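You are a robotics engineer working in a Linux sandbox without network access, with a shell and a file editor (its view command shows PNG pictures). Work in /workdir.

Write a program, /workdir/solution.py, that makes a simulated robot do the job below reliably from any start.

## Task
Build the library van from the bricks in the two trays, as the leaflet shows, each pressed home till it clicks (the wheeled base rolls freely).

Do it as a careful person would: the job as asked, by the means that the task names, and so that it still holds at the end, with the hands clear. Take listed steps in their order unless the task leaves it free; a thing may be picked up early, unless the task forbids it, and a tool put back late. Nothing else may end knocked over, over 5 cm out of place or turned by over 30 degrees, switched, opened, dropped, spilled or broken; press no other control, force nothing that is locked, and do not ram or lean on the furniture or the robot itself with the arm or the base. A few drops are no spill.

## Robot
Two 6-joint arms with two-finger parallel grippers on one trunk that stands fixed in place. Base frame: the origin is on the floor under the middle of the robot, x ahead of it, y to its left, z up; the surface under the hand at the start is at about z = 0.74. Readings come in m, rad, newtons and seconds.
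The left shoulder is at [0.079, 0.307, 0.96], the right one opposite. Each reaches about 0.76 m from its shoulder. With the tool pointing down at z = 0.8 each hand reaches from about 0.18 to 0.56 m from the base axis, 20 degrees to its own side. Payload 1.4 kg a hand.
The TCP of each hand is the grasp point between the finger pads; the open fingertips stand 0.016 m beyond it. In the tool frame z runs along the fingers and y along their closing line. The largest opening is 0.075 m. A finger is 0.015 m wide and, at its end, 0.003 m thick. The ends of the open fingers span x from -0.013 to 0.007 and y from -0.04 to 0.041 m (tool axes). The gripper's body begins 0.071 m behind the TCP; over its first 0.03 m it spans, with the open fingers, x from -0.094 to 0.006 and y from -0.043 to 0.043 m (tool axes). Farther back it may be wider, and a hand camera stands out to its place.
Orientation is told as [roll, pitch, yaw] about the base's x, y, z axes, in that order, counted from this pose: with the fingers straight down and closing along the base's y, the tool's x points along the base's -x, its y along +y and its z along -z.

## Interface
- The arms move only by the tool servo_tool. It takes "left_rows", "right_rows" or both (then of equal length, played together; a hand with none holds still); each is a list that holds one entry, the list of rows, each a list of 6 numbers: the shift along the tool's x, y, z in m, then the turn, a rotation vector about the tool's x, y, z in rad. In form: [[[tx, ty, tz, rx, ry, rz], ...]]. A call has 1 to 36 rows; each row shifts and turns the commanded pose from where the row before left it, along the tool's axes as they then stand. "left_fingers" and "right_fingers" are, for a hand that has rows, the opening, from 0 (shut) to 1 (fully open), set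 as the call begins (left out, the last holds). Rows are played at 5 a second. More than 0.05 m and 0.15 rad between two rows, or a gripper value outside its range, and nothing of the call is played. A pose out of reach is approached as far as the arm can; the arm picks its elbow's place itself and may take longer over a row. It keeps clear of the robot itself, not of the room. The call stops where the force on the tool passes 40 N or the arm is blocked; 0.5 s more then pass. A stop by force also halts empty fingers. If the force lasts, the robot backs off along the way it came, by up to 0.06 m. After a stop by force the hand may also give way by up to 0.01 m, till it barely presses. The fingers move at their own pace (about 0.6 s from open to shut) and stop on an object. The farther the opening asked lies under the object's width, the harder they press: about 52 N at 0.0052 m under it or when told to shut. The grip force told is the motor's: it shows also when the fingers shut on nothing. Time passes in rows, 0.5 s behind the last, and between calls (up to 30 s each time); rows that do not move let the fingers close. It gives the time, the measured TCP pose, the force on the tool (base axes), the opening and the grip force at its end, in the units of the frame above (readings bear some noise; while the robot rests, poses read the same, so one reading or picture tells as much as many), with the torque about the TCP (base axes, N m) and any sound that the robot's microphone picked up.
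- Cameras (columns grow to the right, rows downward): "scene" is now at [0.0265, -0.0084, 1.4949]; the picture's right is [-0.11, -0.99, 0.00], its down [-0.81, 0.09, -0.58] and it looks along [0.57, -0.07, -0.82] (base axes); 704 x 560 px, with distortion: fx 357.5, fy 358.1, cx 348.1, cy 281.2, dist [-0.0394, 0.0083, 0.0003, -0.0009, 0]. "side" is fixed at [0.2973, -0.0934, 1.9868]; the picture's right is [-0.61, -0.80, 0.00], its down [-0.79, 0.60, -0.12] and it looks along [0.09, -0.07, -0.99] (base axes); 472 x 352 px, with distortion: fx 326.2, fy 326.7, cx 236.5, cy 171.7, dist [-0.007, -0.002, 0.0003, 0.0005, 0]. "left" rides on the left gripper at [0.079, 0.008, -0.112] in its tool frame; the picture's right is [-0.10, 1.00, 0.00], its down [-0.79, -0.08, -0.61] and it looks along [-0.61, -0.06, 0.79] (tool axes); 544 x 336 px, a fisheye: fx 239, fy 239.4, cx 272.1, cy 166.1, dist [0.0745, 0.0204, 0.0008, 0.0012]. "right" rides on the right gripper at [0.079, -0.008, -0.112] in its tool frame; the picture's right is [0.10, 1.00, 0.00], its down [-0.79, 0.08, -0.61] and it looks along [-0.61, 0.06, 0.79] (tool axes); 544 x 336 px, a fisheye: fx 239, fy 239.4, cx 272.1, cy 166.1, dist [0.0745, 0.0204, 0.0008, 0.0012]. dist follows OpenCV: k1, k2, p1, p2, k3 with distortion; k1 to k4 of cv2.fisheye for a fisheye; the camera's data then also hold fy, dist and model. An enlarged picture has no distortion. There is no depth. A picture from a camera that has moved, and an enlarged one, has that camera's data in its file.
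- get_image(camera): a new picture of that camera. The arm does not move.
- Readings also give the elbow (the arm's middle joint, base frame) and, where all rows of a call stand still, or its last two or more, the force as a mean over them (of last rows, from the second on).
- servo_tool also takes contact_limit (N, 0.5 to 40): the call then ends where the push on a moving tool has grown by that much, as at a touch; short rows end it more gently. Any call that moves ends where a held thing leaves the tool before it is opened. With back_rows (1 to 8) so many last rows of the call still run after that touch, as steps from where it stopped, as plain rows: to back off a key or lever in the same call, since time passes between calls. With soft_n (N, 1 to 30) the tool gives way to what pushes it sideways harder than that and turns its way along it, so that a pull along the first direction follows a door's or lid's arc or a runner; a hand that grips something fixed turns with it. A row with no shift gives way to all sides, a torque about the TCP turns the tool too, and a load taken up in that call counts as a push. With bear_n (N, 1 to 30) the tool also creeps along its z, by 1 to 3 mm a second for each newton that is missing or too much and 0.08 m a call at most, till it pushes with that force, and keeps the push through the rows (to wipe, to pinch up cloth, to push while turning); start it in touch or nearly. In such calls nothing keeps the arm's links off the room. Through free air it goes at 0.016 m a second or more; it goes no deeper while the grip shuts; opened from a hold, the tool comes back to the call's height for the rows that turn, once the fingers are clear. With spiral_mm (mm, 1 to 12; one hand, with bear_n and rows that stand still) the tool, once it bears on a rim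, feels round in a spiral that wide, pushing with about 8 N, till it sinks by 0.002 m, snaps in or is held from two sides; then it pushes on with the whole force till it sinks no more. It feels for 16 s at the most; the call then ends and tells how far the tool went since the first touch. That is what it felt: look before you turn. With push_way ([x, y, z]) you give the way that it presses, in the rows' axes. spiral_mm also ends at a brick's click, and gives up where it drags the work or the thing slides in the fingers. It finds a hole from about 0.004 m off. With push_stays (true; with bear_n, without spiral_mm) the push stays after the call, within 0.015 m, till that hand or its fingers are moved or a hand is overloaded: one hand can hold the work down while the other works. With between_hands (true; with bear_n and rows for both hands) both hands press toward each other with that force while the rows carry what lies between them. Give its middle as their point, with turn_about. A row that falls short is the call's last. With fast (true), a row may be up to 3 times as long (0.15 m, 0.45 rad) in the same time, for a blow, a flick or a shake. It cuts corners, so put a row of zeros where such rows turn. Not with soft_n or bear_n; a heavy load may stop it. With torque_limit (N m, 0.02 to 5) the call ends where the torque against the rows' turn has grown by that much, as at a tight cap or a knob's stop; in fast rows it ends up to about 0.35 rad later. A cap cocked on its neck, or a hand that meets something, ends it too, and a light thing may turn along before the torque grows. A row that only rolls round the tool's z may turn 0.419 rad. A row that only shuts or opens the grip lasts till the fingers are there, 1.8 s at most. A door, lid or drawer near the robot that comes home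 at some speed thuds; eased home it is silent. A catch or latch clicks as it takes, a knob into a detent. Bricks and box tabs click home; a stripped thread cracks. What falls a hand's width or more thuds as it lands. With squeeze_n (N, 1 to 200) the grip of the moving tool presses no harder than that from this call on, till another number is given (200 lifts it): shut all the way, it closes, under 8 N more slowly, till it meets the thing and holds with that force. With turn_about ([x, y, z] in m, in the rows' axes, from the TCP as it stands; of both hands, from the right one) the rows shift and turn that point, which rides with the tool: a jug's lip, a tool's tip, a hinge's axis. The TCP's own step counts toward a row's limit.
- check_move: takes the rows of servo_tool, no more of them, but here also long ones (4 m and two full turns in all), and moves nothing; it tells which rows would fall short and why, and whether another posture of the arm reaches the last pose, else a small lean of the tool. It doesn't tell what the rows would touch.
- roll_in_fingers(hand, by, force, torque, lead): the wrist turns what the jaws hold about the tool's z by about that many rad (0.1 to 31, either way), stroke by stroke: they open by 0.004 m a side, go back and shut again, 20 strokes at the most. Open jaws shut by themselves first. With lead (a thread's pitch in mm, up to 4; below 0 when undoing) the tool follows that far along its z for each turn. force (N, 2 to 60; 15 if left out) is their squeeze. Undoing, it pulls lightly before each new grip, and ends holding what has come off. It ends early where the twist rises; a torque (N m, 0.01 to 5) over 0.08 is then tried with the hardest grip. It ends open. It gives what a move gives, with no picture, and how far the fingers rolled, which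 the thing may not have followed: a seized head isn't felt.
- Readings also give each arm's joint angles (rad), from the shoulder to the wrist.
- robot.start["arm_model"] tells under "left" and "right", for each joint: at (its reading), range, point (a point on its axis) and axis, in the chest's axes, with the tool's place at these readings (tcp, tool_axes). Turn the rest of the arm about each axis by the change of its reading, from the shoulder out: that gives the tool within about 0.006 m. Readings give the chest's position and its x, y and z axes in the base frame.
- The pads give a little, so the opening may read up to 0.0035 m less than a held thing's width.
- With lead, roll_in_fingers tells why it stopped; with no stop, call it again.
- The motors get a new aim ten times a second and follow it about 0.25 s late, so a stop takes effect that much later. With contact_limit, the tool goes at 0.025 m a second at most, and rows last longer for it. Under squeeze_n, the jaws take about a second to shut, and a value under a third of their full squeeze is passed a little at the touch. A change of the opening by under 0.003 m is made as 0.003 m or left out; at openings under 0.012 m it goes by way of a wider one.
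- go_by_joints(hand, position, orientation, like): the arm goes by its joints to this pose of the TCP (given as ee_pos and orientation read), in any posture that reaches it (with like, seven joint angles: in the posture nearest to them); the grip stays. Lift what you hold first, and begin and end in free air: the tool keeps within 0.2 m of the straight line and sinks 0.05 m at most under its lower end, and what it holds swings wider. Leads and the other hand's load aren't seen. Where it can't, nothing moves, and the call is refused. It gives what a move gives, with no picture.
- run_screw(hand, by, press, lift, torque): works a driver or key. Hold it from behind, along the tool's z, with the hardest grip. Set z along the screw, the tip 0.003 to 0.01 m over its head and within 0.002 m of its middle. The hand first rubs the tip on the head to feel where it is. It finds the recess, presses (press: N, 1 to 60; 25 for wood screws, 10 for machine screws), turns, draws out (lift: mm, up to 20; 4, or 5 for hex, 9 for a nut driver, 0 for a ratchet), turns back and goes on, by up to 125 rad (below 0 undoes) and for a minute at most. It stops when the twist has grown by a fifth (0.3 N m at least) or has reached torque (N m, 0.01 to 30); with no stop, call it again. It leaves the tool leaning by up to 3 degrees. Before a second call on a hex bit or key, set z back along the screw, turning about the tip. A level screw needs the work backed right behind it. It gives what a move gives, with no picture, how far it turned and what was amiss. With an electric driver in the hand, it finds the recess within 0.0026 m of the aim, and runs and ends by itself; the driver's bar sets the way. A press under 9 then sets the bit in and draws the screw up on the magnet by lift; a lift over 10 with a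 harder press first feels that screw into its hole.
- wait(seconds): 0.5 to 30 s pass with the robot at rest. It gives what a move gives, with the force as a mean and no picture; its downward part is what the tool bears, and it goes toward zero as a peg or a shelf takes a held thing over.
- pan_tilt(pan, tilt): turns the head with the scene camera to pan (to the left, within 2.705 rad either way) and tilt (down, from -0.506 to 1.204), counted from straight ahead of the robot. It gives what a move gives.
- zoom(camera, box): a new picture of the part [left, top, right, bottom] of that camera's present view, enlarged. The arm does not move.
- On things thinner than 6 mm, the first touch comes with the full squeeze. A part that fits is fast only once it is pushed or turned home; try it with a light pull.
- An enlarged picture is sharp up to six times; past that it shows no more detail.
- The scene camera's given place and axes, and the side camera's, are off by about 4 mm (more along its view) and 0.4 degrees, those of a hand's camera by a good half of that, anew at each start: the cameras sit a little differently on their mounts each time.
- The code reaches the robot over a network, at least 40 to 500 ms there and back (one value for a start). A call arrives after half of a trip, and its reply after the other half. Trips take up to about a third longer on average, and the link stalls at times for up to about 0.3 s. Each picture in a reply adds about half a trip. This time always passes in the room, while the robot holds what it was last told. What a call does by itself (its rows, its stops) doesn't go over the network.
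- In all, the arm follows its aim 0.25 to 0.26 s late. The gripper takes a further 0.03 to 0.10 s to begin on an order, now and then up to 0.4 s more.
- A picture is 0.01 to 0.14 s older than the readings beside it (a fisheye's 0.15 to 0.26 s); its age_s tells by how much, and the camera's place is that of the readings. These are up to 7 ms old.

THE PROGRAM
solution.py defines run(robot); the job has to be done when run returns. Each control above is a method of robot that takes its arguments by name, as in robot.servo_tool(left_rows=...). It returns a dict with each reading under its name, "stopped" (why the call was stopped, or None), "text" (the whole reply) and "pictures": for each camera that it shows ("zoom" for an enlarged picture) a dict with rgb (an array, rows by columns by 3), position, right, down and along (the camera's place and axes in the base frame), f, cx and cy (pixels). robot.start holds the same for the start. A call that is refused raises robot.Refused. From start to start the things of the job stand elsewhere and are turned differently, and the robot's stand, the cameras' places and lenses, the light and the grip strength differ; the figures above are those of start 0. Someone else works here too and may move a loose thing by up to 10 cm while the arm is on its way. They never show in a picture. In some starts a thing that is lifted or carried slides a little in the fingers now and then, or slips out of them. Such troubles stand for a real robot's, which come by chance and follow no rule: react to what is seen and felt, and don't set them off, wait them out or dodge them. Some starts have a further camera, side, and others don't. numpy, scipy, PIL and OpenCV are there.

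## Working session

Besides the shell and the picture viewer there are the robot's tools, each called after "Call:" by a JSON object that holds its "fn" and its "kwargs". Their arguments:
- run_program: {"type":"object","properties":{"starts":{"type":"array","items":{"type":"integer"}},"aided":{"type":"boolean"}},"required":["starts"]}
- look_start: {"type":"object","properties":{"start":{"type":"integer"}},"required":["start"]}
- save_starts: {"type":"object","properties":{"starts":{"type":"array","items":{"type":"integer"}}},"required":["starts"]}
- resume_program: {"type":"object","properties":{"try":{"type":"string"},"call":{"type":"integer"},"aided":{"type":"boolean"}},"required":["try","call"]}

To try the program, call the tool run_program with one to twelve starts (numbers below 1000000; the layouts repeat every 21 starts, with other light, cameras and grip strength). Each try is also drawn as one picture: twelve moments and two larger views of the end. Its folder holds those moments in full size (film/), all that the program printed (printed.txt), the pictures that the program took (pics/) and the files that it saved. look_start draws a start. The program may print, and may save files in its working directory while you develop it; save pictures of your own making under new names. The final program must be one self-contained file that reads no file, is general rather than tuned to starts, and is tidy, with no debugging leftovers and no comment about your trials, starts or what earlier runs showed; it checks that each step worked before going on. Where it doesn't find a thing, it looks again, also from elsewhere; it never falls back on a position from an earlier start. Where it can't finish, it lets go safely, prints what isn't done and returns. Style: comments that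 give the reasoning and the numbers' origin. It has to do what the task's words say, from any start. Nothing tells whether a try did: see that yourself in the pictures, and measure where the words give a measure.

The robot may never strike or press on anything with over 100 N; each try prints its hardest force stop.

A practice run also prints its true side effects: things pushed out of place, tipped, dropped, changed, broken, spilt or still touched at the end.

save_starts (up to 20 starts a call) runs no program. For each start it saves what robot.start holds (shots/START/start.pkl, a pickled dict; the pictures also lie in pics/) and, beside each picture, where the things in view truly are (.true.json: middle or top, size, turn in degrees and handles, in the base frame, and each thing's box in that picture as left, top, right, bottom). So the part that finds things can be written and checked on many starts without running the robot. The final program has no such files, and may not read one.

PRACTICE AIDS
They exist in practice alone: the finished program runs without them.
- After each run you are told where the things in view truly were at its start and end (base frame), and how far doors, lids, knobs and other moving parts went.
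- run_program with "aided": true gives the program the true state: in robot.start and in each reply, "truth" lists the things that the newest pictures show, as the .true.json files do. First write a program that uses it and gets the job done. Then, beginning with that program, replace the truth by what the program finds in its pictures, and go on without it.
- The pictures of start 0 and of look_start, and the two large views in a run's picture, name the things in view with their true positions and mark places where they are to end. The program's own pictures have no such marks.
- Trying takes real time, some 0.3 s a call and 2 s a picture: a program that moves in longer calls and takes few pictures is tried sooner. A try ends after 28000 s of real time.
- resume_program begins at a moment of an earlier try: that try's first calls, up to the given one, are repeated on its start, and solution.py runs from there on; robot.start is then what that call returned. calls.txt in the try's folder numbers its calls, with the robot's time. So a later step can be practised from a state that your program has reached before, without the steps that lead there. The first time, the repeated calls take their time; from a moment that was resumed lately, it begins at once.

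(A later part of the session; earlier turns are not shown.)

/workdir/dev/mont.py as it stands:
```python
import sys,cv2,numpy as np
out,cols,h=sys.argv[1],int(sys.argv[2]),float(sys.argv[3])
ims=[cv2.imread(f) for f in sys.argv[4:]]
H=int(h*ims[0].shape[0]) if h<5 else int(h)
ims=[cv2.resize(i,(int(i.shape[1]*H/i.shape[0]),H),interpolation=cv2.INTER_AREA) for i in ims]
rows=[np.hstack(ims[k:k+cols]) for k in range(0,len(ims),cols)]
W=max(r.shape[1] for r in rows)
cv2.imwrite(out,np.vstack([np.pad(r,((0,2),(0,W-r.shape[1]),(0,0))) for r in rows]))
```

Call:
{"fn": "run_program", "kwargs": {"starts": [222,223,224,225,226,227,228,229,230,231,232,233]}}

```text
start 222: the program ran to its end; ended at 3049 s after 1568 calls; force stops 0; side effects: none; picture: runs/065_start222/film.png
truly, at the start (base frame, m): black wheeled base middle [0.615, -0.06, 0.758], turned -74.0 degrees; teal two-by-four brick middle [0.47, -0.367, 0.758], turned -84.0 degrees; teal two-by-four brick middle [0.413, -0.126, 0.752], turned -147.0 degrees; teal two-by-four brick middle [0.334, 0.051, 0.752], turned -50.0 degrees; teal two-by-four sloped brick middle [0.37, -0.043, 0.752], turned -32.0 degrees; red one-by-two brick middle [0.456, 0.003, 0.752], turned -114.0 degrees; yellow one-by-two brick middle [0.421, 0.109, 0.758], turned 98.0 degrees; blue one-by-two brick middle [0.656, 0.096, 0.758], turned 176.0 degrees; green one-by-two brick middle [0.338, -0.338, 0.752], turned -48.0 degrees; purple one-by-two brick middle [0.628, -0.404, 0.758], turned -70.0 degrees; orange one-by-two brick middle [0.441, 0.412, 0.752], turned -121.0 degrees; white one-by-two window frame middle [0.336, -0.463, 0.761], turned 103.0 degrees; white one-by-two window frame middle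 [0.448, -0.464, 0.767], turned 150.0 degrees; white one-by-four window frame middle [0.475, -0.185, 0.761], turned -89.0 degrees; white one-by-four window frame middle [0.596, -0.305, 0.767], turned -119.0 degrees; teal two-by-four building plate middle [0.627, 0.223, 0.751], turned -94.0 degrees
truly, at the end (base frame, m): black wheeled base middle [0.413, -0.137, 0.758], turned -63.0 degrees; teal two-by-four brick middle [0.442, -0.158, 0.784], turned -63.0 degrees; teal two-by-four brick middle [0.413, -0.173, 0.784], turned -63.0 degrees; teal two-by-four brick middle [0.405, -0.123, 0.784], turned 27.0 degrees; teal two-by-four sloped brick middle [0.391, -0.094, 0.784], turned 117.0 degrees; red one-by-two brick middle [0.431, -0.172, 0.803], turned 28.0 degrees; yellow one-by-two brick middle [0.424, -0.158, 0.803], turned 28.0 degrees; blue one-by-two brick middle [0.416, -0.144, 0.803], turned -153.0 degrees; green one-by-two brick middle [0.431, -0.172, 0.822], turned 28.0 degrees; purple one-by-two brick middle [0.424, -0.158, 0.822], turned 28.0 degrees; orange one-by-two brick middle [0.416, -0.144, 0.822], turned 28.0 degrees; white one-by-two window frame middle [0.384, -0.134, 0.813], turned -62.0 degrees; white one-by-two window frame middle [0.427, -0.112, 0.813], turned -63.0 degrees; white one-by-four window frame middle [0.394, -0.101, 0.813], turned 27.0 degrees; white one-by-four window frame middle [0.438, -0.187, 0.813], turned -153.0 degrees; teal two-by-four building plate middle [0.442, -0.158, 0.835], turned 117.0 degrees
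Starting the step anew: the left arm was stopped: stopped in row 7 (left hand): the held thing left the tool; the commanded pose is now the measured one.
Starting the step anew: the teal plate 2x4 lies otherwise than was thought.
Starting the step anew: the teal plate 2x4 lies otherwise than was thought.
Starting the step anew: the teal plate 2x4 lies otherwise than was thought.
Starting the step anew: the teal plate 2x4 lies otherwise than was thought.
Starting the step anew: the teal plate 2x4 is not where it was.
Starting the step anew: the teal plate 2x4 lies otherwise than was thought.
Starting the step anew: the teal plate 2x4 lies otherwise than was thought.
Starting the step anew: the teal plate 2x4 lies otherwise than was thought.
Starting the step anew: the teal plate 2x4 is not where it was.
Starting the step anew: the teal plate 2x4 lies otherwise than was thought.
Starting the step anew: the teal plate 2x4 is not where it was.
Starting the step anew: the teal plate 2x4 lies otherwise than was thought.
Starting the step anew: the teal plate 2x4 lies otherwise than was thought.

start 223: the program ran to its end; ended at 2359 s after 1187 calls; force stops 0; side effects: none; picture: runs/065_start223/film.png
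truly, at the start (base frame, m): black wheeled base middle [0.485, -0.04, 0.758], turned 132.0 degrees; teal two-by-four brick middle [0.359, -0.564, 0.752], turned -157.0 degrees; teal two-by-four brick middle [0.369, -0.426, 0.758], turned -104.0 degrees; teal two-by-four brick middle [0.337, -0.059, 0.752], turned 37.0 degrees; teal two-by-four sloped brick middle [0.482, -0.176, 0.752], turned 46.0 degrees; red one-by-two brick middle [0.501, 0.189, 0.758], turned 96.0 degrees; yellow one-by-two brick middle [0.41, 0.24, 0.758], turned -33.0 degrees; blue one-by-two brick middle [0.372, 0.033, 0.752], turned -56.0 degrees; green one-by-two brick middle [0.556, -0.303, 0.758], turned -35.0 degrees; purple one-by-two brick middle [0.429, -0.477, 0.758], turned -8.0 degrees; orange one-by-two brick middle [0.292, 0.072, 0.752], turned 13.0 degrees; white one-by-two window frame middle [0.289, 0.034, 0.761], turned 2.0 degrees; white one-by-two window frame middle [0.438, -0.325, 0.767], turned 25.0 degrees; white one-by-four window frame middle [0.514, -0.363, 0.767], turned 27.0 degrees; white one-by-four window frame middle [0.365, -0.135, 0.761], turned -134.0 degrees; teal two-by-four building plate middle [0.377, 0.426, 0.745], turned 77.0 degrees
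truly, at the end (base frame, m): black wheeled base middle [0.336, -0.091, 0.758], turned -56.0 degrees; teal two-by-four brick middle [0.304, -0.073, 0.784], turned 124.0 degrees; teal two-by-four brick middle [0.331, -0.055, 0.784], turned -56.0 degrees; teal two-by-four brick middle [0.345, -0.104, 0.784], turned -146.0 degrees; teal two-by-four sloped brick middle [0.363, -0.13, 0.784], turned -56.0 degrees; red one-by-two brick middle [0.313, -0.058, 0.803], turned -146.0 degrees; yellow one-by-two brick middle [0.322, -0.071, 0.803], turned 34.0 degrees; blue one-by-two brick middle [0.331, -0.084, 0.803], turned -146.0 degrees; green one-by-two brick middle [0.313, -0.057, 0.822], turned 34.0 degrees; purple one-by-two brick middle [0.322, -0.071, 0.822], turned -146.0 degrees; orange one-by-two brick middle [0.331, -0.084, 0.822], turned -146.0 degrees; white one-by-two window frame middle [0.325, -0.117, 0.813], turned -56.0 degrees; white one-by-two window frame middle [0.364, -0.09, 0.813], turned -56.0 degrees; white one-by-four window frame middle [0.304, -0.044, 0.813], turned 34.0 degrees; white one-by-four window frame middle [0.358, -0.124, 0.813], turned 34.0 degrees; teal two-by-four building plate middle [0.304, -0.073, 0.835], turned 124.0 degrees

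start 224: the program ran to its end; ended at 2902 s after 1505 calls; force stops 0; side effects: none; picture: runs/065_start224/film.png
truly, at the start (base frame, m): black wheeled base middle [0.559, -0.065, 0.758], turned 93.0 degrees; teal two-by-four brick middle [0.398, -0.483, 0.758], turned 147.0 degrees; teal two-by-four brick middle [0.57, -0.313, 0.758], turned -178.0 degrees; teal two-by-four brick middle [0.325, 0.238, 0.752], turned 179.0 degrees; teal two-by-four sloped brick middle [0.457, -0.137, 0.752], turned -84.0 degrees; red one-by-two brick middle [0.41, 0.254, 0.758], turned -5.0 degrees; yellow one-by-two brick middle [0.614, 0.26, 0.758], turned -12.0 degrees; blue one-by-two brick middle [0.572, 0.297, 0.758], turned -77.0 degrees; green one-by-two brick middle [0.374, -0.143, 0.752], turned 99.0 degrees; purple one-by-two brick middle [0.594, -0.413, 0.758], turned 58.0 degrees; orange one-by-two brick middle [0.341, 0.374, 0.752], turned 141.0 degrees; white one-by-two window frame middle [0.473, -0.2, 0.761], turned -165.0 degrees; white one-by-two window frame middle [0.445, -0.594, 0.761], turned 166.0 degrees; white one-by-four window frame middle [0.527, -0.403, 0.767], turned -132.0 degrees; white one-by-four window frame middle [0.313, -0.412, 0.761], turned 81.0 degrees; teal two-by-four building plate middle [0.567, 0.111, 0.751], turned -127.0 degrees
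truly, at the end (base frame, m): black wheeled base middle [0.398, -0.171, 0.758], turned 114.0 degrees; teal two-by-four brick middle [0.396, -0.207, 0.784], turned 114.0 degrees; teal two-by-four brick middle [0.392, -0.157, 0.784], turned 24.0 degrees; teal two-by-four brick middle [0.426, -0.194, 0.784], turned -66.0 degrees; teal two-by-four sloped brick middle [0.379, -0.127, 0.784], turned 114.0 degrees; red one-by-two brick middle [0.414, -0.208, 0.803], turned 24.0 degrees; yellow one-by-two brick middle [0.408, -0.193, 0.803], turned -156.0 degrees; blue one-by-two brick middle [0.401, -0.179, 0.803], turned -156.0 degrees; green one-by-two brick middle [0.414, -0.208, 0.822], turned 24.0 degrees; purple one-by-two brick middle [0.408, -0.193, 0.822], turned -156.0 degrees; orange one-by-two brick middle [0.401, -0.178, 0.822], turned -156.0 degrees; white one-by-two window frame middle [0.37, -0.166, 0.813], turned -66.0 degrees; white one-by-two window frame middle [0.414, -0.147, 0.813], turned 113.0 degrees; white one-by-four window frame middle [0.421, -0.222, 0.813], turned -156.0 degrees; white one-by-four window frame middle [0.382, -0.135, 0.813], turned -156.0 degrees; teal two-by-four building plate middle [0.426, -0.194, 0.835], turned -66.0 degrees
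Starting the step anew: the teal plate 2x4 lies elsewhere than was thought.

start 225: the program ran to its end; ended at 2747 s after 1295 calls; force stops 0; side effects: none; picture: runs/065_start225/film.png
truly, at the start (base frame, m): black wheeled base middle [0.501, -0.014, 0.758], turned 97.0 degrees; teal two-by-four brick middle [0.554, -0.399, 0.758], turned -80.0 degrees; teal two-by-four brick middle [0.458, -0.516, 0.752], turned -46.0 degrees; teal two-by-four brick middle [0.385, -0.017, 0.752], turned 161.0 degrees; teal two-by-four sloped brick middle [0.29, 0.009, 0.752], turned 41.0 degrees; red one-by-two brick middle [0.413, 0.537, 0.752], turned 32.0 degrees; yellow one-by-two brick middle [0.539, 0.334, 0.758], turned -73.0 degrees; blue one-by-two brick middle [0.429, 0.236, 0.758], turned 133.0 degrees; green one-by-two brick middle [0.346, -0.084, 0.752], turned 67.0 degrees; purple one-by-two brick middle [0.556, -0.303, 0.758], turned -98.0 degrees; orange one-by-two brick middle [0.29, 0.181, 0.752], turned -5.0 degrees; white one-by-two window frame middle [0.442, -0.263, 0.767], turned -164.0 degrees; white one-by-two window frame middle [0.41, -0.091, 0.761], turned -106.0 degrees; white one-by-four window frame middle [0.406, -0.406, 0.767], turned -42.0 degrees; white one-by-four window frame middle [0.481, -0.376, 0.767], turned 98.0 degrees; teal two-by-four building plate middle [0.571, 0.468, 0.745], turned -8.0 degrees
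truly, at the end (base frame, m): black wheeled base middle [0.339, 0.055, 0.758], turned 51.0 degrees; teal two-by-four brick middle [0.349, 0.068, 0.784], turned 141.0 degrees; teal two-by-four brick middle [0.331, 0.02, 0.784], turned 51.0 degrees; teal two-by-four brick middle [0.307, 0.041, 0.784], turned -129.0 degrees; teal two-by-four sloped brick middle [0.37, 0.092, 0.784], turned 51.0 degrees; red one-by-two brick middle [0.314, 0.024, 0.803], turned -39.0 degrees; yellow one-by-two brick middle [0.324, 0.037, 0.803], turned -39.0 degrees; blue one-by-two brick middle [0.334, 0.049, 0.803], turned 141.0 degrees; green one-by-two brick middle [0.314, 0.024, 0.822], turned 141.0 degrees; purple one-by-two brick middle [0.324, 0.037, 0.822], turned -39.0 degrees; orange one-by-two brick middle [0.334, 0.049, 0.822], turned 141.0 degrees; white one-by-two window frame middle [0.331, 0.083, 0.812], turned 51.0 degrees; white one-by-two window frame middle [0.368, 0.053, 0.812], turned 51.0 degrees; white one-by-four window frame middle [0.365, 0.086, 0.812], turned -39.0 degrees; white one-by-four window frame middle [0.304, 0.012, 0.813], turned -39.0 degrees; teal two-by-four building plate middle [0.331, 0.02, 0.835], turned -129.0 degrees
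Starting the step anew: the left hand does not get to the white window 1x4.

start 226: the program ran to its end; ended at 2437 s after 1311 calls; force stops 0; side effects: none; picture: runs/065_start226/film.png
truly, at the start (base frame, m): black wheeled base middle [0.534, -0.041, 0.758], turned 73.0 degrees; teal two-by-four brick middle [0.604, -0.231, 0.752], turned 96.0 degrees; teal two-by-four brick middle [0.444, -0.198, 0.752], turned 51.0 degrees; teal two-by-four brick middle [0.453, 0.207, 0.758], turned 64.0 degrees; teal two-by-four sloped brick middle [0.664, -0.168, 0.752], turned -172.0 degrees; red one-by-two brick middle [0.659, 0.029, 0.752], turned 22.0 degrees; yellow one-by-two brick middle [0.403, 0.125, 0.758], turned 164.0 degrees; blue one-by-two brick middle [0.635, 0.195, 0.758], turned -94.0 degrees; green one-by-two brick middle [0.539, -0.519, 0.758], turned 91.0 degrees; purple one-by-two brick middle [0.359, -0.108, 0.752], turned -73.0 degrees; orange one-by-two brick middle [0.491, 0.429, 0.752], turned 44.0 degrees; white one-by-two window frame middle [0.411, -0.518, 0.767], turned -171.0 degrees; white one-by-two window frame middle [0.646, -0.387, 0.767], turned 82.0 degrees; white one-by-four window frame middle [0.521, -0.18, 0.761], turned -148.0 degrees; white one-by-four window frame middle [0.342, -0.207, 0.761], turned 172.0 degrees; teal two-by-four building plate middle [0.316, 0.139, 0.745], turned 81.0 degrees
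truly, at the end (base frame, m): black wheeled base middle [0.397, -0.186, 0.758], turned 112.0 degrees; teal two-by-four brick middle [0.391, -0.171, 0.784], turned -158.0 degrees; teal two-by-four brick middle [0.394, -0.221, 0.784], turned -68.0 degrees; teal two-by-four brick middle [0.424, -0.209, 0.784], turned 112.0 degrees; teal two-by-four sloped brick middle [0.379, -0.141, 0.784], turned 112.0 degrees; red one-by-two brick middle [0.412, -0.223, 0.803], turned 22.0 degrees; yellow one-by-two brick middle [0.406, -0.208, 0.803], turned 22.0 degrees; blue one-by-two brick middle [0.4, -0.193, 0.803], turned -158.0 degrees; green one-by-two brick middle [0.412, -0.223, 0.822], turned 22.0 degrees; purple one-by-two brick middle [0.406, -0.208, 0.822], turned 22.0 degrees; orange one-by-two brick middle [0.4, -0.193, 0.822], turned -158.0 degrees; white one-by-two window frame middle [0.369, -0.18, 0.812], turned -68.0 degrees; white one-by-two window frame middle [0.413, -0.162, 0.813], turned -68.0 degrees; white one-by-four window frame middle [0.418, -0.238, 0.813], turned -158.0 degrees; white one-by-four window frame middle [0.382, -0.148, 0.813], turned -158.0 degrees; teal two-by-four building plate middle [0.394, -0.221, 0.835], turned -68.0 degrees

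start 227: the program ran to its end; ended at 2282 s after 1219 calls; force stops 0; side effects: none; picture: runs/065_start227/film.png
truly, at the start (base frame, m): black wheeled base middle [0.456, 0.005, 0.758], turned -3.0 degrees; teal two-by-four brick middle [0.503, -0.228, 0.758], turned 6.0 degrees; teal two-by-four brick middle [0.581, -0.481, 0.752], turned -29.0 degrees; teal two-by-four brick middle [0.424, 0.101, 0.752], turned -8.0 degrees; teal two-by-four sloped brick middle [0.343, -0.093, 0.752], turned 106.0 degrees; red one-by-two brick middle [0.452, 0.208, 0.758], turned -121.0 degrees; yellow one-by-two brick middle [0.284, 0.349, 0.752], turned -91.0 degrees; blue one-by-two brick middle [0.343, 0.36, 0.758], turned 78.0 degrees; green one-by-two brick middle [0.263, -0.306, 0.752], turned -52.0 degrees; purple one-by-two brick middle [0.517, -0.118, 0.752], turned 53.0 degrees; orange one-by-two brick middle [0.283, 0.247, 0.752], turned -56.0 degrees; white one-by-two window frame middle [0.456, -0.519, 0.761], turned 107.0 degrees; white one-by-two window frame middle [0.566, -0.293, 0.767], turned 4.0 degrees; white one-by-four window frame middle [0.275, -0.221, 0.761], turned 159.0 degrees; white one-by-four window frame middle [0.323, 0.091, 0.761], turned -72.0 degrees; teal two-by-four building plate middle [0.569, 0.391, 0.751], turned -53.0 degrees
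truly, at the end (base frame, m): black wheeled base middle [0.35, 0.065, 0.758], turned 50.0 degrees; teal two-by-four brick middle [0.342, 0.031, 0.784], turned 50.0 degrees; teal two-by-four brick middle [0.361, 0.078, 0.784], turned 140.0 degrees; teal two-by-four brick middle [0.317, 0.051, 0.784], turned 50.0 degrees; teal two-by-four sloped brick middle [0.381, 0.102, 0.784], turned 50.0 degrees; red one-by-two brick middle [0.324, 0.035, 0.803], turned 140.0 degrees; yellow one-by-two brick middle [0.335, 0.047, 0.803], turned -40.0 degrees; blue one-by-two brick middle [0.345, 0.059, 0.803], turned 140.0 degrees; green one-by-two brick middle [0.325, 0.035, 0.822], turned -40.0 degrees; purple one-by-two brick middle [0.335, 0.047, 0.822], turned 140.0 degrees; orange one-by-two brick middle [0.345, 0.059, 0.822], turned 140.0 degrees; white one-by-two window frame middle [0.342, 0.093, 0.813], turned -130.0 degrees; white one-by-two window frame middle [0.379, 0.062, 0.812], turned 50.0 degrees; white one-by-four window frame middle [0.314, 0.023, 0.813], turned 140.0 degrees; white one-by-four window frame middle [0.376, 0.096, 0.813], turned 140.0 degrees; teal two-by-four building plate middle [0.317, 0.051, 0.835], turned -130.0 degrees
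Starting the step anew: the red brick 1x2 lies elsewhere than was thought.

start 228: the program ran to its end; ended at 2310 s after 1158 calls; force stops 0; side effects: none; picture: runs/065_start228/film.png
truly, at the start (base frame, m): black wheeled base middle [0.504, 0.009, 0.758], turned -73.0 degrees; teal two-by-four brick middle [0.477, -0.391, 0.758], turned -175.0 degrees; teal two-by-four brick middle [0.373, -0.088, 0.752], turned -139.0 degrees; teal two-by-four brick middle [0.4, 0.046, 0.752], turned -68.0 degrees; teal two-by-four sloped brick middle [0.285, -0.014, 0.752], turned -99.0 degrees; red one-by-two brick middle [0.619, 0.04, 0.752], turned 91.0 degrees; yellow one-by-two brick middle [0.333, 0.365, 0.758], turned -56.0 degrees; blue one-by-two brick middle [0.377, 0.155, 0.752], turned -127.0 degrees; green one-by-two brick middle [0.555, -0.336, 0.758], turned -135.0 degrees; purple one-by-two brick middle [0.425, -0.264, 0.758], turned -150.0 degrees; orange one-by-two brick middle [0.368, 0.255, 0.758], turned 17.0 degrees; white one-by-two window frame middle [0.656, -0.01, 0.761], turned 64.0 degrees; white one-by-two window frame middle [0.548, -0.4, 0.767], turned 87.0 degrees; white one-by-four window frame middle [0.565, -0.207, 0.767], turned -6.0 degrees; white one-by-four window frame middle [0.379, -0.03, 0.761], turned -1.0 degrees; teal two-by-four building plate middle [0.646, 0.542, 0.745], turned 147.0 degrees
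truly, at the end (base frame, m): black wheeled base middle [0.346, 0.115, 0.758], turned -124.0 degrees; teal two-by-four brick middle [0.355, 0.128, 0.784], turned -34.0 degrees; teal two-by-four brick middle [0.341, 0.079, 0.784], turned -124.0 degrees; teal two-by-four brick middle [0.315, 0.097, 0.784], turned -124.0 degrees; teal two-by-four sloped brick middle [0.373, 0.154, 0.784], turned 56.0 degrees; red one-by-two brick middle [0.323, 0.082, 0.803], turned 146.0 degrees; yellow one-by-two brick middle [0.332, 0.095, 0.803], turned -34.0 degrees; blue one-by-two brick middle [0.341, 0.108, 0.803], turned -34.0 degrees; green one-by-two brick middle [0.323, 0.081, 0.822], turned 146.0 degrees; purple one-by-two brick middle [0.332, 0.095, 0.822], turned -34.0 degrees; orange one-by-two brick middle [0.341, 0.108, 0.822], turned 145.0 degrees; white one-by-two window frame middle [0.375, 0.114, 0.813], turned 56.0 degrees; white one-by-two window frame middle [0.335, 0.141, 0.813], turned 56.0 degrees; white one-by-four window frame middle [0.314, 0.068, 0.813], turned 146.0 degrees; white one-by-four window frame middle [0.368, 0.148, 0.813], turned 146.0 degrees; teal two-by-four building plate middle [0.341, 0.079, 0.835], turned 56.0 degrees

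start 229: the program ran to its end; ended at 2873 s after 1408 calls; force stops 0; side effects: none; picture: runs/065_start229/film.png
truly, at the start (base frame, m): black wheeled base middle [0.55, -0.121, 0.758], turned -151.0 degrees; teal two-by-four brick middle [0.445, -0.599, 0.752], turned -154.0 degrees; teal two-by-four brick middle [0.363, -0.159, 0.752], turned -97.0 degrees; teal two-by-four brick middle [0.643, 0.401, 0.752], turned 25.0 degrees; teal two-by-four sloped brick middle [0.496, -0.387, 0.758], turned -163.0 degrees; red one-by-two brick middle [0.28, -0.001, 0.752], turned 160.0 degrees; yellow one-by-two brick middle [0.431, 0.157, 0.758], turned -107.0 degrees; blue one-by-two brick middle [0.574, 0.287, 0.758], turned 58.0 degrees; green one-by-two brick middle [0.571, -0.401, 0.758], turned -67.0 degrees; purple one-by-two brick middle [0.572, -0.334, 0.758], turned -126.0 degrees; orange one-by-two brick middle [0.433, 0.088, 0.758], turned -8.0 degrees; white one-by-two window frame middle [0.334, -0.523, 0.767], turned 171.0 degrees; white one-by-two window frame middle [0.407, -0.414, 0.767], turned 136.0 degrees; white one-by-four window frame middle [0.454, -0.23, 0.761], turned 24.0 degrees; white one-by-four window frame middle [0.294, -0.203, 0.761], turned 56.0 degrees; teal two-by-four building plate middle [0.556, 0.184, 0.751], turned 122.0 degrees
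truly, at the end (base frame, m): black wheeled base middle [0.379, -0.151, 0.758], turned 113.0 degrees; teal two-by-four brick middle [0.381, -0.115, 0.784], turned 113.0 degrees; teal two-by-four brick middle [0.352, -0.128, 0.784], turned 113.0 degrees; teal two-by-four brick middle [0.385, -0.166, 0.784], turned -157.0 degrees; teal two-by-four sloped brick middle [0.398, -0.195, 0.784], turned -67.0 degrees; red one-by-two brick middle [0.363, -0.114, 0.803], turned 23.0 degrees; yellow one-by-two brick middle [0.369, -0.129, 0.803], turned 23.0 degrees; blue one-by-two brick middle [0.376, -0.144, 0.803], turned -157.0 degrees; green one-by-two brick middle [0.363, -0.114, 0.822], turned 24.0 degrees; purple one-by-two brick middle [0.369, -0.129, 0.822], turned 23.0 degrees; orange one-by-two brick middle [0.376, -0.144, 0.822], turned -157.0 degrees; white one-by-two window frame middle [0.407, -0.156, 0.812], turned 113.0 degrees; white one-by-two window frame middle [0.363, -0.175, 0.812], turned 113.0 degrees; white one-by-four window frame middle [0.395, -0.188, 0.812], turned 23.0 degrees; white one-by-four window frame middle [0.357, -0.099, 0.813], turned 23.0 degrees; teal two-by-four building plate middle [0.381, -0.115, 0.835], turned -67.0 degrees
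Starting the step anew: the orange round 1x1 has to be taken in another way.

start 230: the program ran to its end; ended at 2364 s after 1242 calls; force stops 0; side effects: none; picture: runs/065_start230/film.png
truly, at the start (base frame, m): black wheeled base middle [0.496, 0.027, 0.758], turned -176.0 degrees; teal two-by-four brick middle [0.35, -0.466, 0.752], turned -52.0 degrees; teal two-by-four brick middle [0.445, -0.197, 0.758], turned -44.0 degrees; teal two-by-four brick middle [0.373, 0.301, 0.758], turned -109.0 degrees; teal two-by-four sloped brick middle [0.475, 0.136, 0.752], turned 27.0 degrees; red one-by-two brick middle [0.578, 0.25, 0.758], turned -120.0 degrees; yellow one-by-two brick middle [0.405, 0.111, 0.752], turned 30.0 degrees; blue one-by-two brick middle [0.532, 0.234, 0.758], turned -166.0 degrees; green one-by-two brick middle [0.469, -0.33, 0.758], turned -46.0 degrees; purple one-by-two brick middle [0.344, -0.085, 0.752], turned 79.0 degrees; orange one-by-two brick middle [0.408, 0.429, 0.758], turned 27.0 degrees; white one-by-two window frame middle [0.428, -0.27, 0.767], turned -104.0 degrees; white one-by-two window frame middle [0.356, -0.24, 0.767], turned 76.0 degrees; white one-by-four window frame middle [0.612, -0.227, 0.767], turned -136.0 degrees; white one-by-four window frame middle [0.336, 0.039, 0.761], turned 23.0 degrees; teal two-by-four building plate middle [0.563, 0.549, 0.745], turned -95.0 degrees
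truly, at the end (base frame, m): black wheeled base middle [0.34, 0.074, 0.758], turned -125.0 degrees; teal two-by-four brick middle [0.335, 0.039, 0.784], turned 55.0 degrees; teal two-by-four brick middle [0.349, 0.087, 0.784], turned 145.0 degrees; teal two-by-four brick middle [0.309, 0.057, 0.784], turned -125.0 degrees; teal two-by-four sloped brick middle [0.368, 0.113, 0.784], turned 55.0 degrees; red one-by-two brick middle [0.317, 0.041, 0.803], turned -35.0 degrees; yellow one-by-two brick middle [0.326, 0.054, 0.803], turned 145.0 degrees; blue one-by-two brick middle [0.336, 0.068, 0.803], turned 145.0 degrees; green one-by-two brick middle [0.317, 0.041, 0.822], turned -35.0 degrees; purple one-by-two brick middle [0.326, 0.054, 0.822], turned 145.0 degrees; orange one-by-two brick middle [0.336, 0.068, 0.822], turned 145.0 degrees; white one-by-two window frame middle [0.369, 0.073, 0.812], turned -125.0 degrees; white one-by-two window frame middle [0.33, 0.101, 0.813], turned 55.0 degrees; white one-by-four window frame middle [0.308, 0.028, 0.813], turned -35.0 degrees; white one-by-four window frame middle [0.363, 0.107, 0.813], turned 145.0 degrees; teal two-by-four building plate middle [0.335, 0.039, 0.835], turned -125.0 degrees
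Starting the step anew: the blue brick 1x2 is not where it was.

start 231: the program ran to its end; ended at 2481 s after 1317 calls; force stops 0; side effects: none; picture: runs/065_start231/film.png
truly, at the start (base frame, m): black wheeled base middle [0.611, -0.098, 0.758], turned 94.0 degrees; teal two-by-four brick middle [0.582, -0.46, 0.758], turned 59.0 degrees; teal two-by-four brick middle [0.58, -0.373, 0.758], turned -9.0 degrees; teal two-by-four brick middle [0.625, 0.245, 0.758], turned -83.0 degrees; teal two-by-four sloped brick middle [0.401, -0.141, 0.752], turned 25.0 degrees; red one-by-two brick middle [0.523, 0.302, 0.758], turned -158.0 degrees; yellow one-by-two brick middle [0.516, 0.121, 0.758], turned 61.0 degrees; blue one-by-two brick middle [0.63, 0.037, 0.752], turned -172.0 degrees; green one-by-two brick middle [0.489, -0.436, 0.758], turned 102.0 degrees; purple one-by-two brick middle [0.352, -0.217, 0.752], turned -141.0 degrees; orange one-by-two brick middle [0.387, 0.195, 0.758], turned -40.0 degrees; white one-by-two window frame middle [0.425, 0.003, 0.761], turned 48.0 degrees; white one-by-two window frame middle [0.364, -0.58, 0.761], turned 34.0 degrees; white one-by-four window frame middle [0.526, -0.212, 0.761], turned 90.0 degrees; white one-by-four window frame middle [0.33, -0.471, 0.761], turned -45.0 degrees; teal two-by-four building plate middle [0.393, 0.423, 0.745], turned 144.0 degrees
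truly, at the end (base frame, m): black wheeled base middle [0.384, -0.162, 0.758], turned 110.0 degrees; teal two-by-four brick middle [0.409, -0.187, 0.784], turned -70.0 degrees; teal two-by-four brick middle [0.379, -0.198, 0.784], turned 110.0 degrees; teal two-by-four brick middle [0.378, -0.147, 0.784], turned -160.0 degrees; teal two-by-four sloped brick middle [0.367, -0.117, 0.784], turned 110.0 degrees; red one-by-two brick middle [0.397, -0.2, 0.803], turned 20.0 degrees; yellow one-by-two brick middle [0.392, -0.185, 0.803], turned 20.0 degrees; blue one-by-two brick middle [0.386, -0.17, 0.803], turned -160.0 degrees; green one-by-two brick middle [0.397, -0.2, 0.822], turned -160.0 degrees; purple one-by-two brick middle [0.392, -0.185, 0.822], turned 20.0 degrees; orange one-by-two brick middle [0.386, -0.17, 0.822], turned -160.0 degrees; white one-by-two window frame middle [0.401, -0.139, 0.812], turned -70.0 degrees; white one-by-two window frame middle [0.356, -0.155, 0.813], turned 110.0 degrees; white one-by-four window frame middle [0.403, -0.215, 0.813], turned -160.0 degrees; white one-by-four window frame middle [0.37, -0.125, 0.812], turned 20.0 degrees; teal two-by-four building plate middle [0.409, -0.187, 0.835], turned 110.0 degrees
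Starting the step anew: the purple brick 1x2 is not where it was.

start 232: the program ran to its end; ended at 3086 s after 1452 calls; force stops 0; side effects: none; picture: runs/065_start232/film.png
truly, at the start (base frame, m): black wheeled base middle [0.48, -0.037, 0.758], turned 158.0 degrees; teal two-by-four brick middle [0.669, -0.353, 0.758], turned 177.0 degrees; teal two-by-four brick middle [0.476, -0.413, 0.758], turned 104.0 degrees; teal two-by-four brick middle [0.644, -0.049, 0.752], turned -73.0 degrees; teal two-by-four sloped brick middle [0.352, -0.147, 0.752], turned -48.0 degrees; red one-by-two brick middle [0.576, 0.06, 0.752], turned 20.0 degrees; yellow one-by-two brick middle [0.703, 0.364, 0.752], turned -130.0 degrees; blue one-by-two brick middle [0.592, 0.158, 0.758], turned 80.0 degrees; green one-by-two brick middle [0.641, -0.188, 0.752], turned -40.0 degrees; purple one-by-two brick middle [0.623, -0.421, 0.758], turned -64.0 degrees; orange one-by-two brick middle [0.366, 0.073, 0.752], turned 24.0 degrees; white one-by-two window frame middle [0.33, -0.334, 0.761], turned 108.0 degrees; white one-by-two window frame middle [0.337, -0.384, 0.761], turned -118.0 degrees; white one-by-four window frame middle [0.331, -0.242, 0.761], turned -89.0 degrees; white one-by-four window frame middle [0.437, -0.149, 0.761], turned 14.0 degrees; teal two-by-four building plate middle [0.549, 0.309, 0.751], turned -7.0 degrees
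truly, at the end (base frame, m): black wheeled base middle [0.403, -0.156, 0.758], turned -67.0 degrees; teal two-by-four brick middle [0.405, -0.12, 0.784], turned 113.0 degrees; teal two-by-four brick middle [0.376, -0.133, 0.784], turned -67.0 degrees; teal two-by-four brick middle [0.41, -0.17, 0.784], turned -157.0 degrees; teal two-by-four sloped brick middle [0.422, -0.2, 0.784], turned -67.0 degrees; red one-by-two brick middle [0.387, -0.119, 0.803], turned -157.0 degrees; yellow one-by-two brick middle [0.394, -0.134, 0.803], turned 23.0 degrees; blue one-by-two brick middle [0.4, -0.148, 0.803], turned -157.0 degrees; green one-by-two brick middle [0.387, -0.119, 0.822], turned 23.0 degrees; purple one-by-two brick middle [0.394, -0.134, 0.822], turned 23.0 degrees; orange one-by-two brick middle [0.4, -0.148, 0.822], turned -157.0 degrees; white one-by-two window frame middle [0.388, -0.18, 0.813], turned 114.0 degrees; white one-by-two window frame middle [0.432, -0.161, 0.813], turned 113.0 degrees; white one-by-four window frame middle [0.381, -0.104, 0.813], turned 23.0 degrees; white one-by-four window frame middle [0.419, -0.192, 0.813], turned 23.0 degrees; teal two-by-four building plate middle [0.405, -0.12, 0.835], turned 113.0 degrees
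The white window 1x2 at (1, -1.5) has given no click of its own, but it has been pressed and sits flush.
Starting the step anew: the orange round 1x1 has to be taken in another way.

start 233: the program ran to its end; ended at 2102 s after 1210 calls; force stops 0; side effects: none; picture: runs/065_start233/film.png
truly, at the start (base frame, m): black wheeled base middle [0.463, 0.006, 0.758], turned -157.0 degrees; teal two-by-four brick middle [0.54, -0.123, 0.752], turned -123.0 degrees; teal two-by-four brick middle [0.298, -0.518, 0.752], turned 3.0 degrees; teal two-by-four brick middle [0.653, -0.009, 0.752], turned 72.0 degrees; teal two-by-four sloped brick middle [0.315, -0.09, 0.752], turned 2.0 degrees; red one-by-two brick middle [0.459, 0.25, 0.758], turned -22.0 degrees; yellow one-by-two brick middle [0.49, 0.477, 0.752], turned 81.0 degrees; blue one-by-two brick middle [0.435, 0.325, 0.758], turned -174.0 degrees; green one-by-two brick middle [0.436, -0.458, 0.752], turned -101.0 degrees; purple one-by-two brick middle [0.58, -0.036, 0.752], turned 76.0 degrees; orange one-by-two brick middle [0.333, 0.201, 0.758], turned -31.0 degrees; white one-by-two window frame middle [0.43, -0.092, 0.761], turned 16.0 degrees; white one-by-two window frame middle [0.324, -0.471, 0.761], turned 151.0 degrees; white one-by-four window frame middle [0.554, -0.286, 0.767], turned -86.0 degrees; white one-by-four window frame middle [0.386, -0.289, 0.767], turned 96.0 degrees; teal two-by-four building plate middle [0.581, 0.369, 0.751], turned 81.0 degrees
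truly, at the end (base frame, m): black wheeled base middle [0.342, 0.047, 0.758], turned -130.0 degrees; teal two-by-four brick middle [0.333, 0.012, 0.784], turned -130.0 degrees; teal two-by-four brick middle [0.309, 0.033, 0.784], turned 50.0 degrees; teal two-by-four brick middle [0.352, 0.059, 0.784], turned 140.0 degrees; teal two-by-four sloped brick middle [0.373, 0.083, 0.784], turned 50.0 degrees; red one-by-two brick middle [0.316, 0.016, 0.803], turned -41.0 degrees; yellow one-by-two brick middle [0.326, 0.029, 0.803], turned 140.0 degrees; blue one-by-two brick middle [0.336, 0.041, 0.803], turned -40.0 degrees; green one-by-two brick middle [0.316, 0.016, 0.822], turned -41.0 degrees; purple one-by-two brick middle [0.326, 0.029, 0.822], turned 139.0 degrees; orange one-by-two brick middle [0.336, 0.041, 0.822], turned -40.0 degrees; white one-by-two window frame middle [0.37, 0.044, 0.812], turned 50.0 degrees; white one-by-two window frame middle [0.334, 0.075, 0.812], turned -130.0 degrees; white one-by-four window frame middle [0.305, 0.004, 0.813], turned 140.0 degrees; white one-by-four window frame middle [0.367, 0.077, 0.813], turned 140.0 degrees; teal two-by-four building plate middle [0.333, 0.012, 0.835], turned 50.0 degrees
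```

```bash
cd /workdir && cmp solution.py /tmp/solution_v12.py && echo same && cat dev/ends.sh && bash dev/ends.sh 065; ls
```

```text
same
#!/bin/bash
# usage: ends.sh <batch prefix>  -> /tmp/m.png with the last close-up of each run
files=""; for d in runs/$1_*; do files="$files $d/pics/$(ls $d/pics | grep png | sort -n | tail -1)"; done; echo $files | tr ' ' '\n'; python dev/mont.py /tmp/m.png 4 0.85 $files
runs/065_start222/pics/1634_zoom.png
runs/065_start223/pics/1247_zoom.png
runs/065_start224/pics/1574_zoom.png
runs/065_start225/pics/1363_zoom.png
runs/065_start226/pics/1380_zoom.png
runs/065_start227/pics/1284_zoom.png
runs/065_start228/pics/1225_zoom.png
runs/065_start229/pics/1477_zoom.png
runs/065_start230/pics/1310_zoom.png
runs/065_start231/pics/1377_zoom.png
runs/065_start232/pics/1522_zoom.png
runs/065_start233/pics/1275_zoom.png
dev
pics
runs
shots
solution.py
src
start0
```

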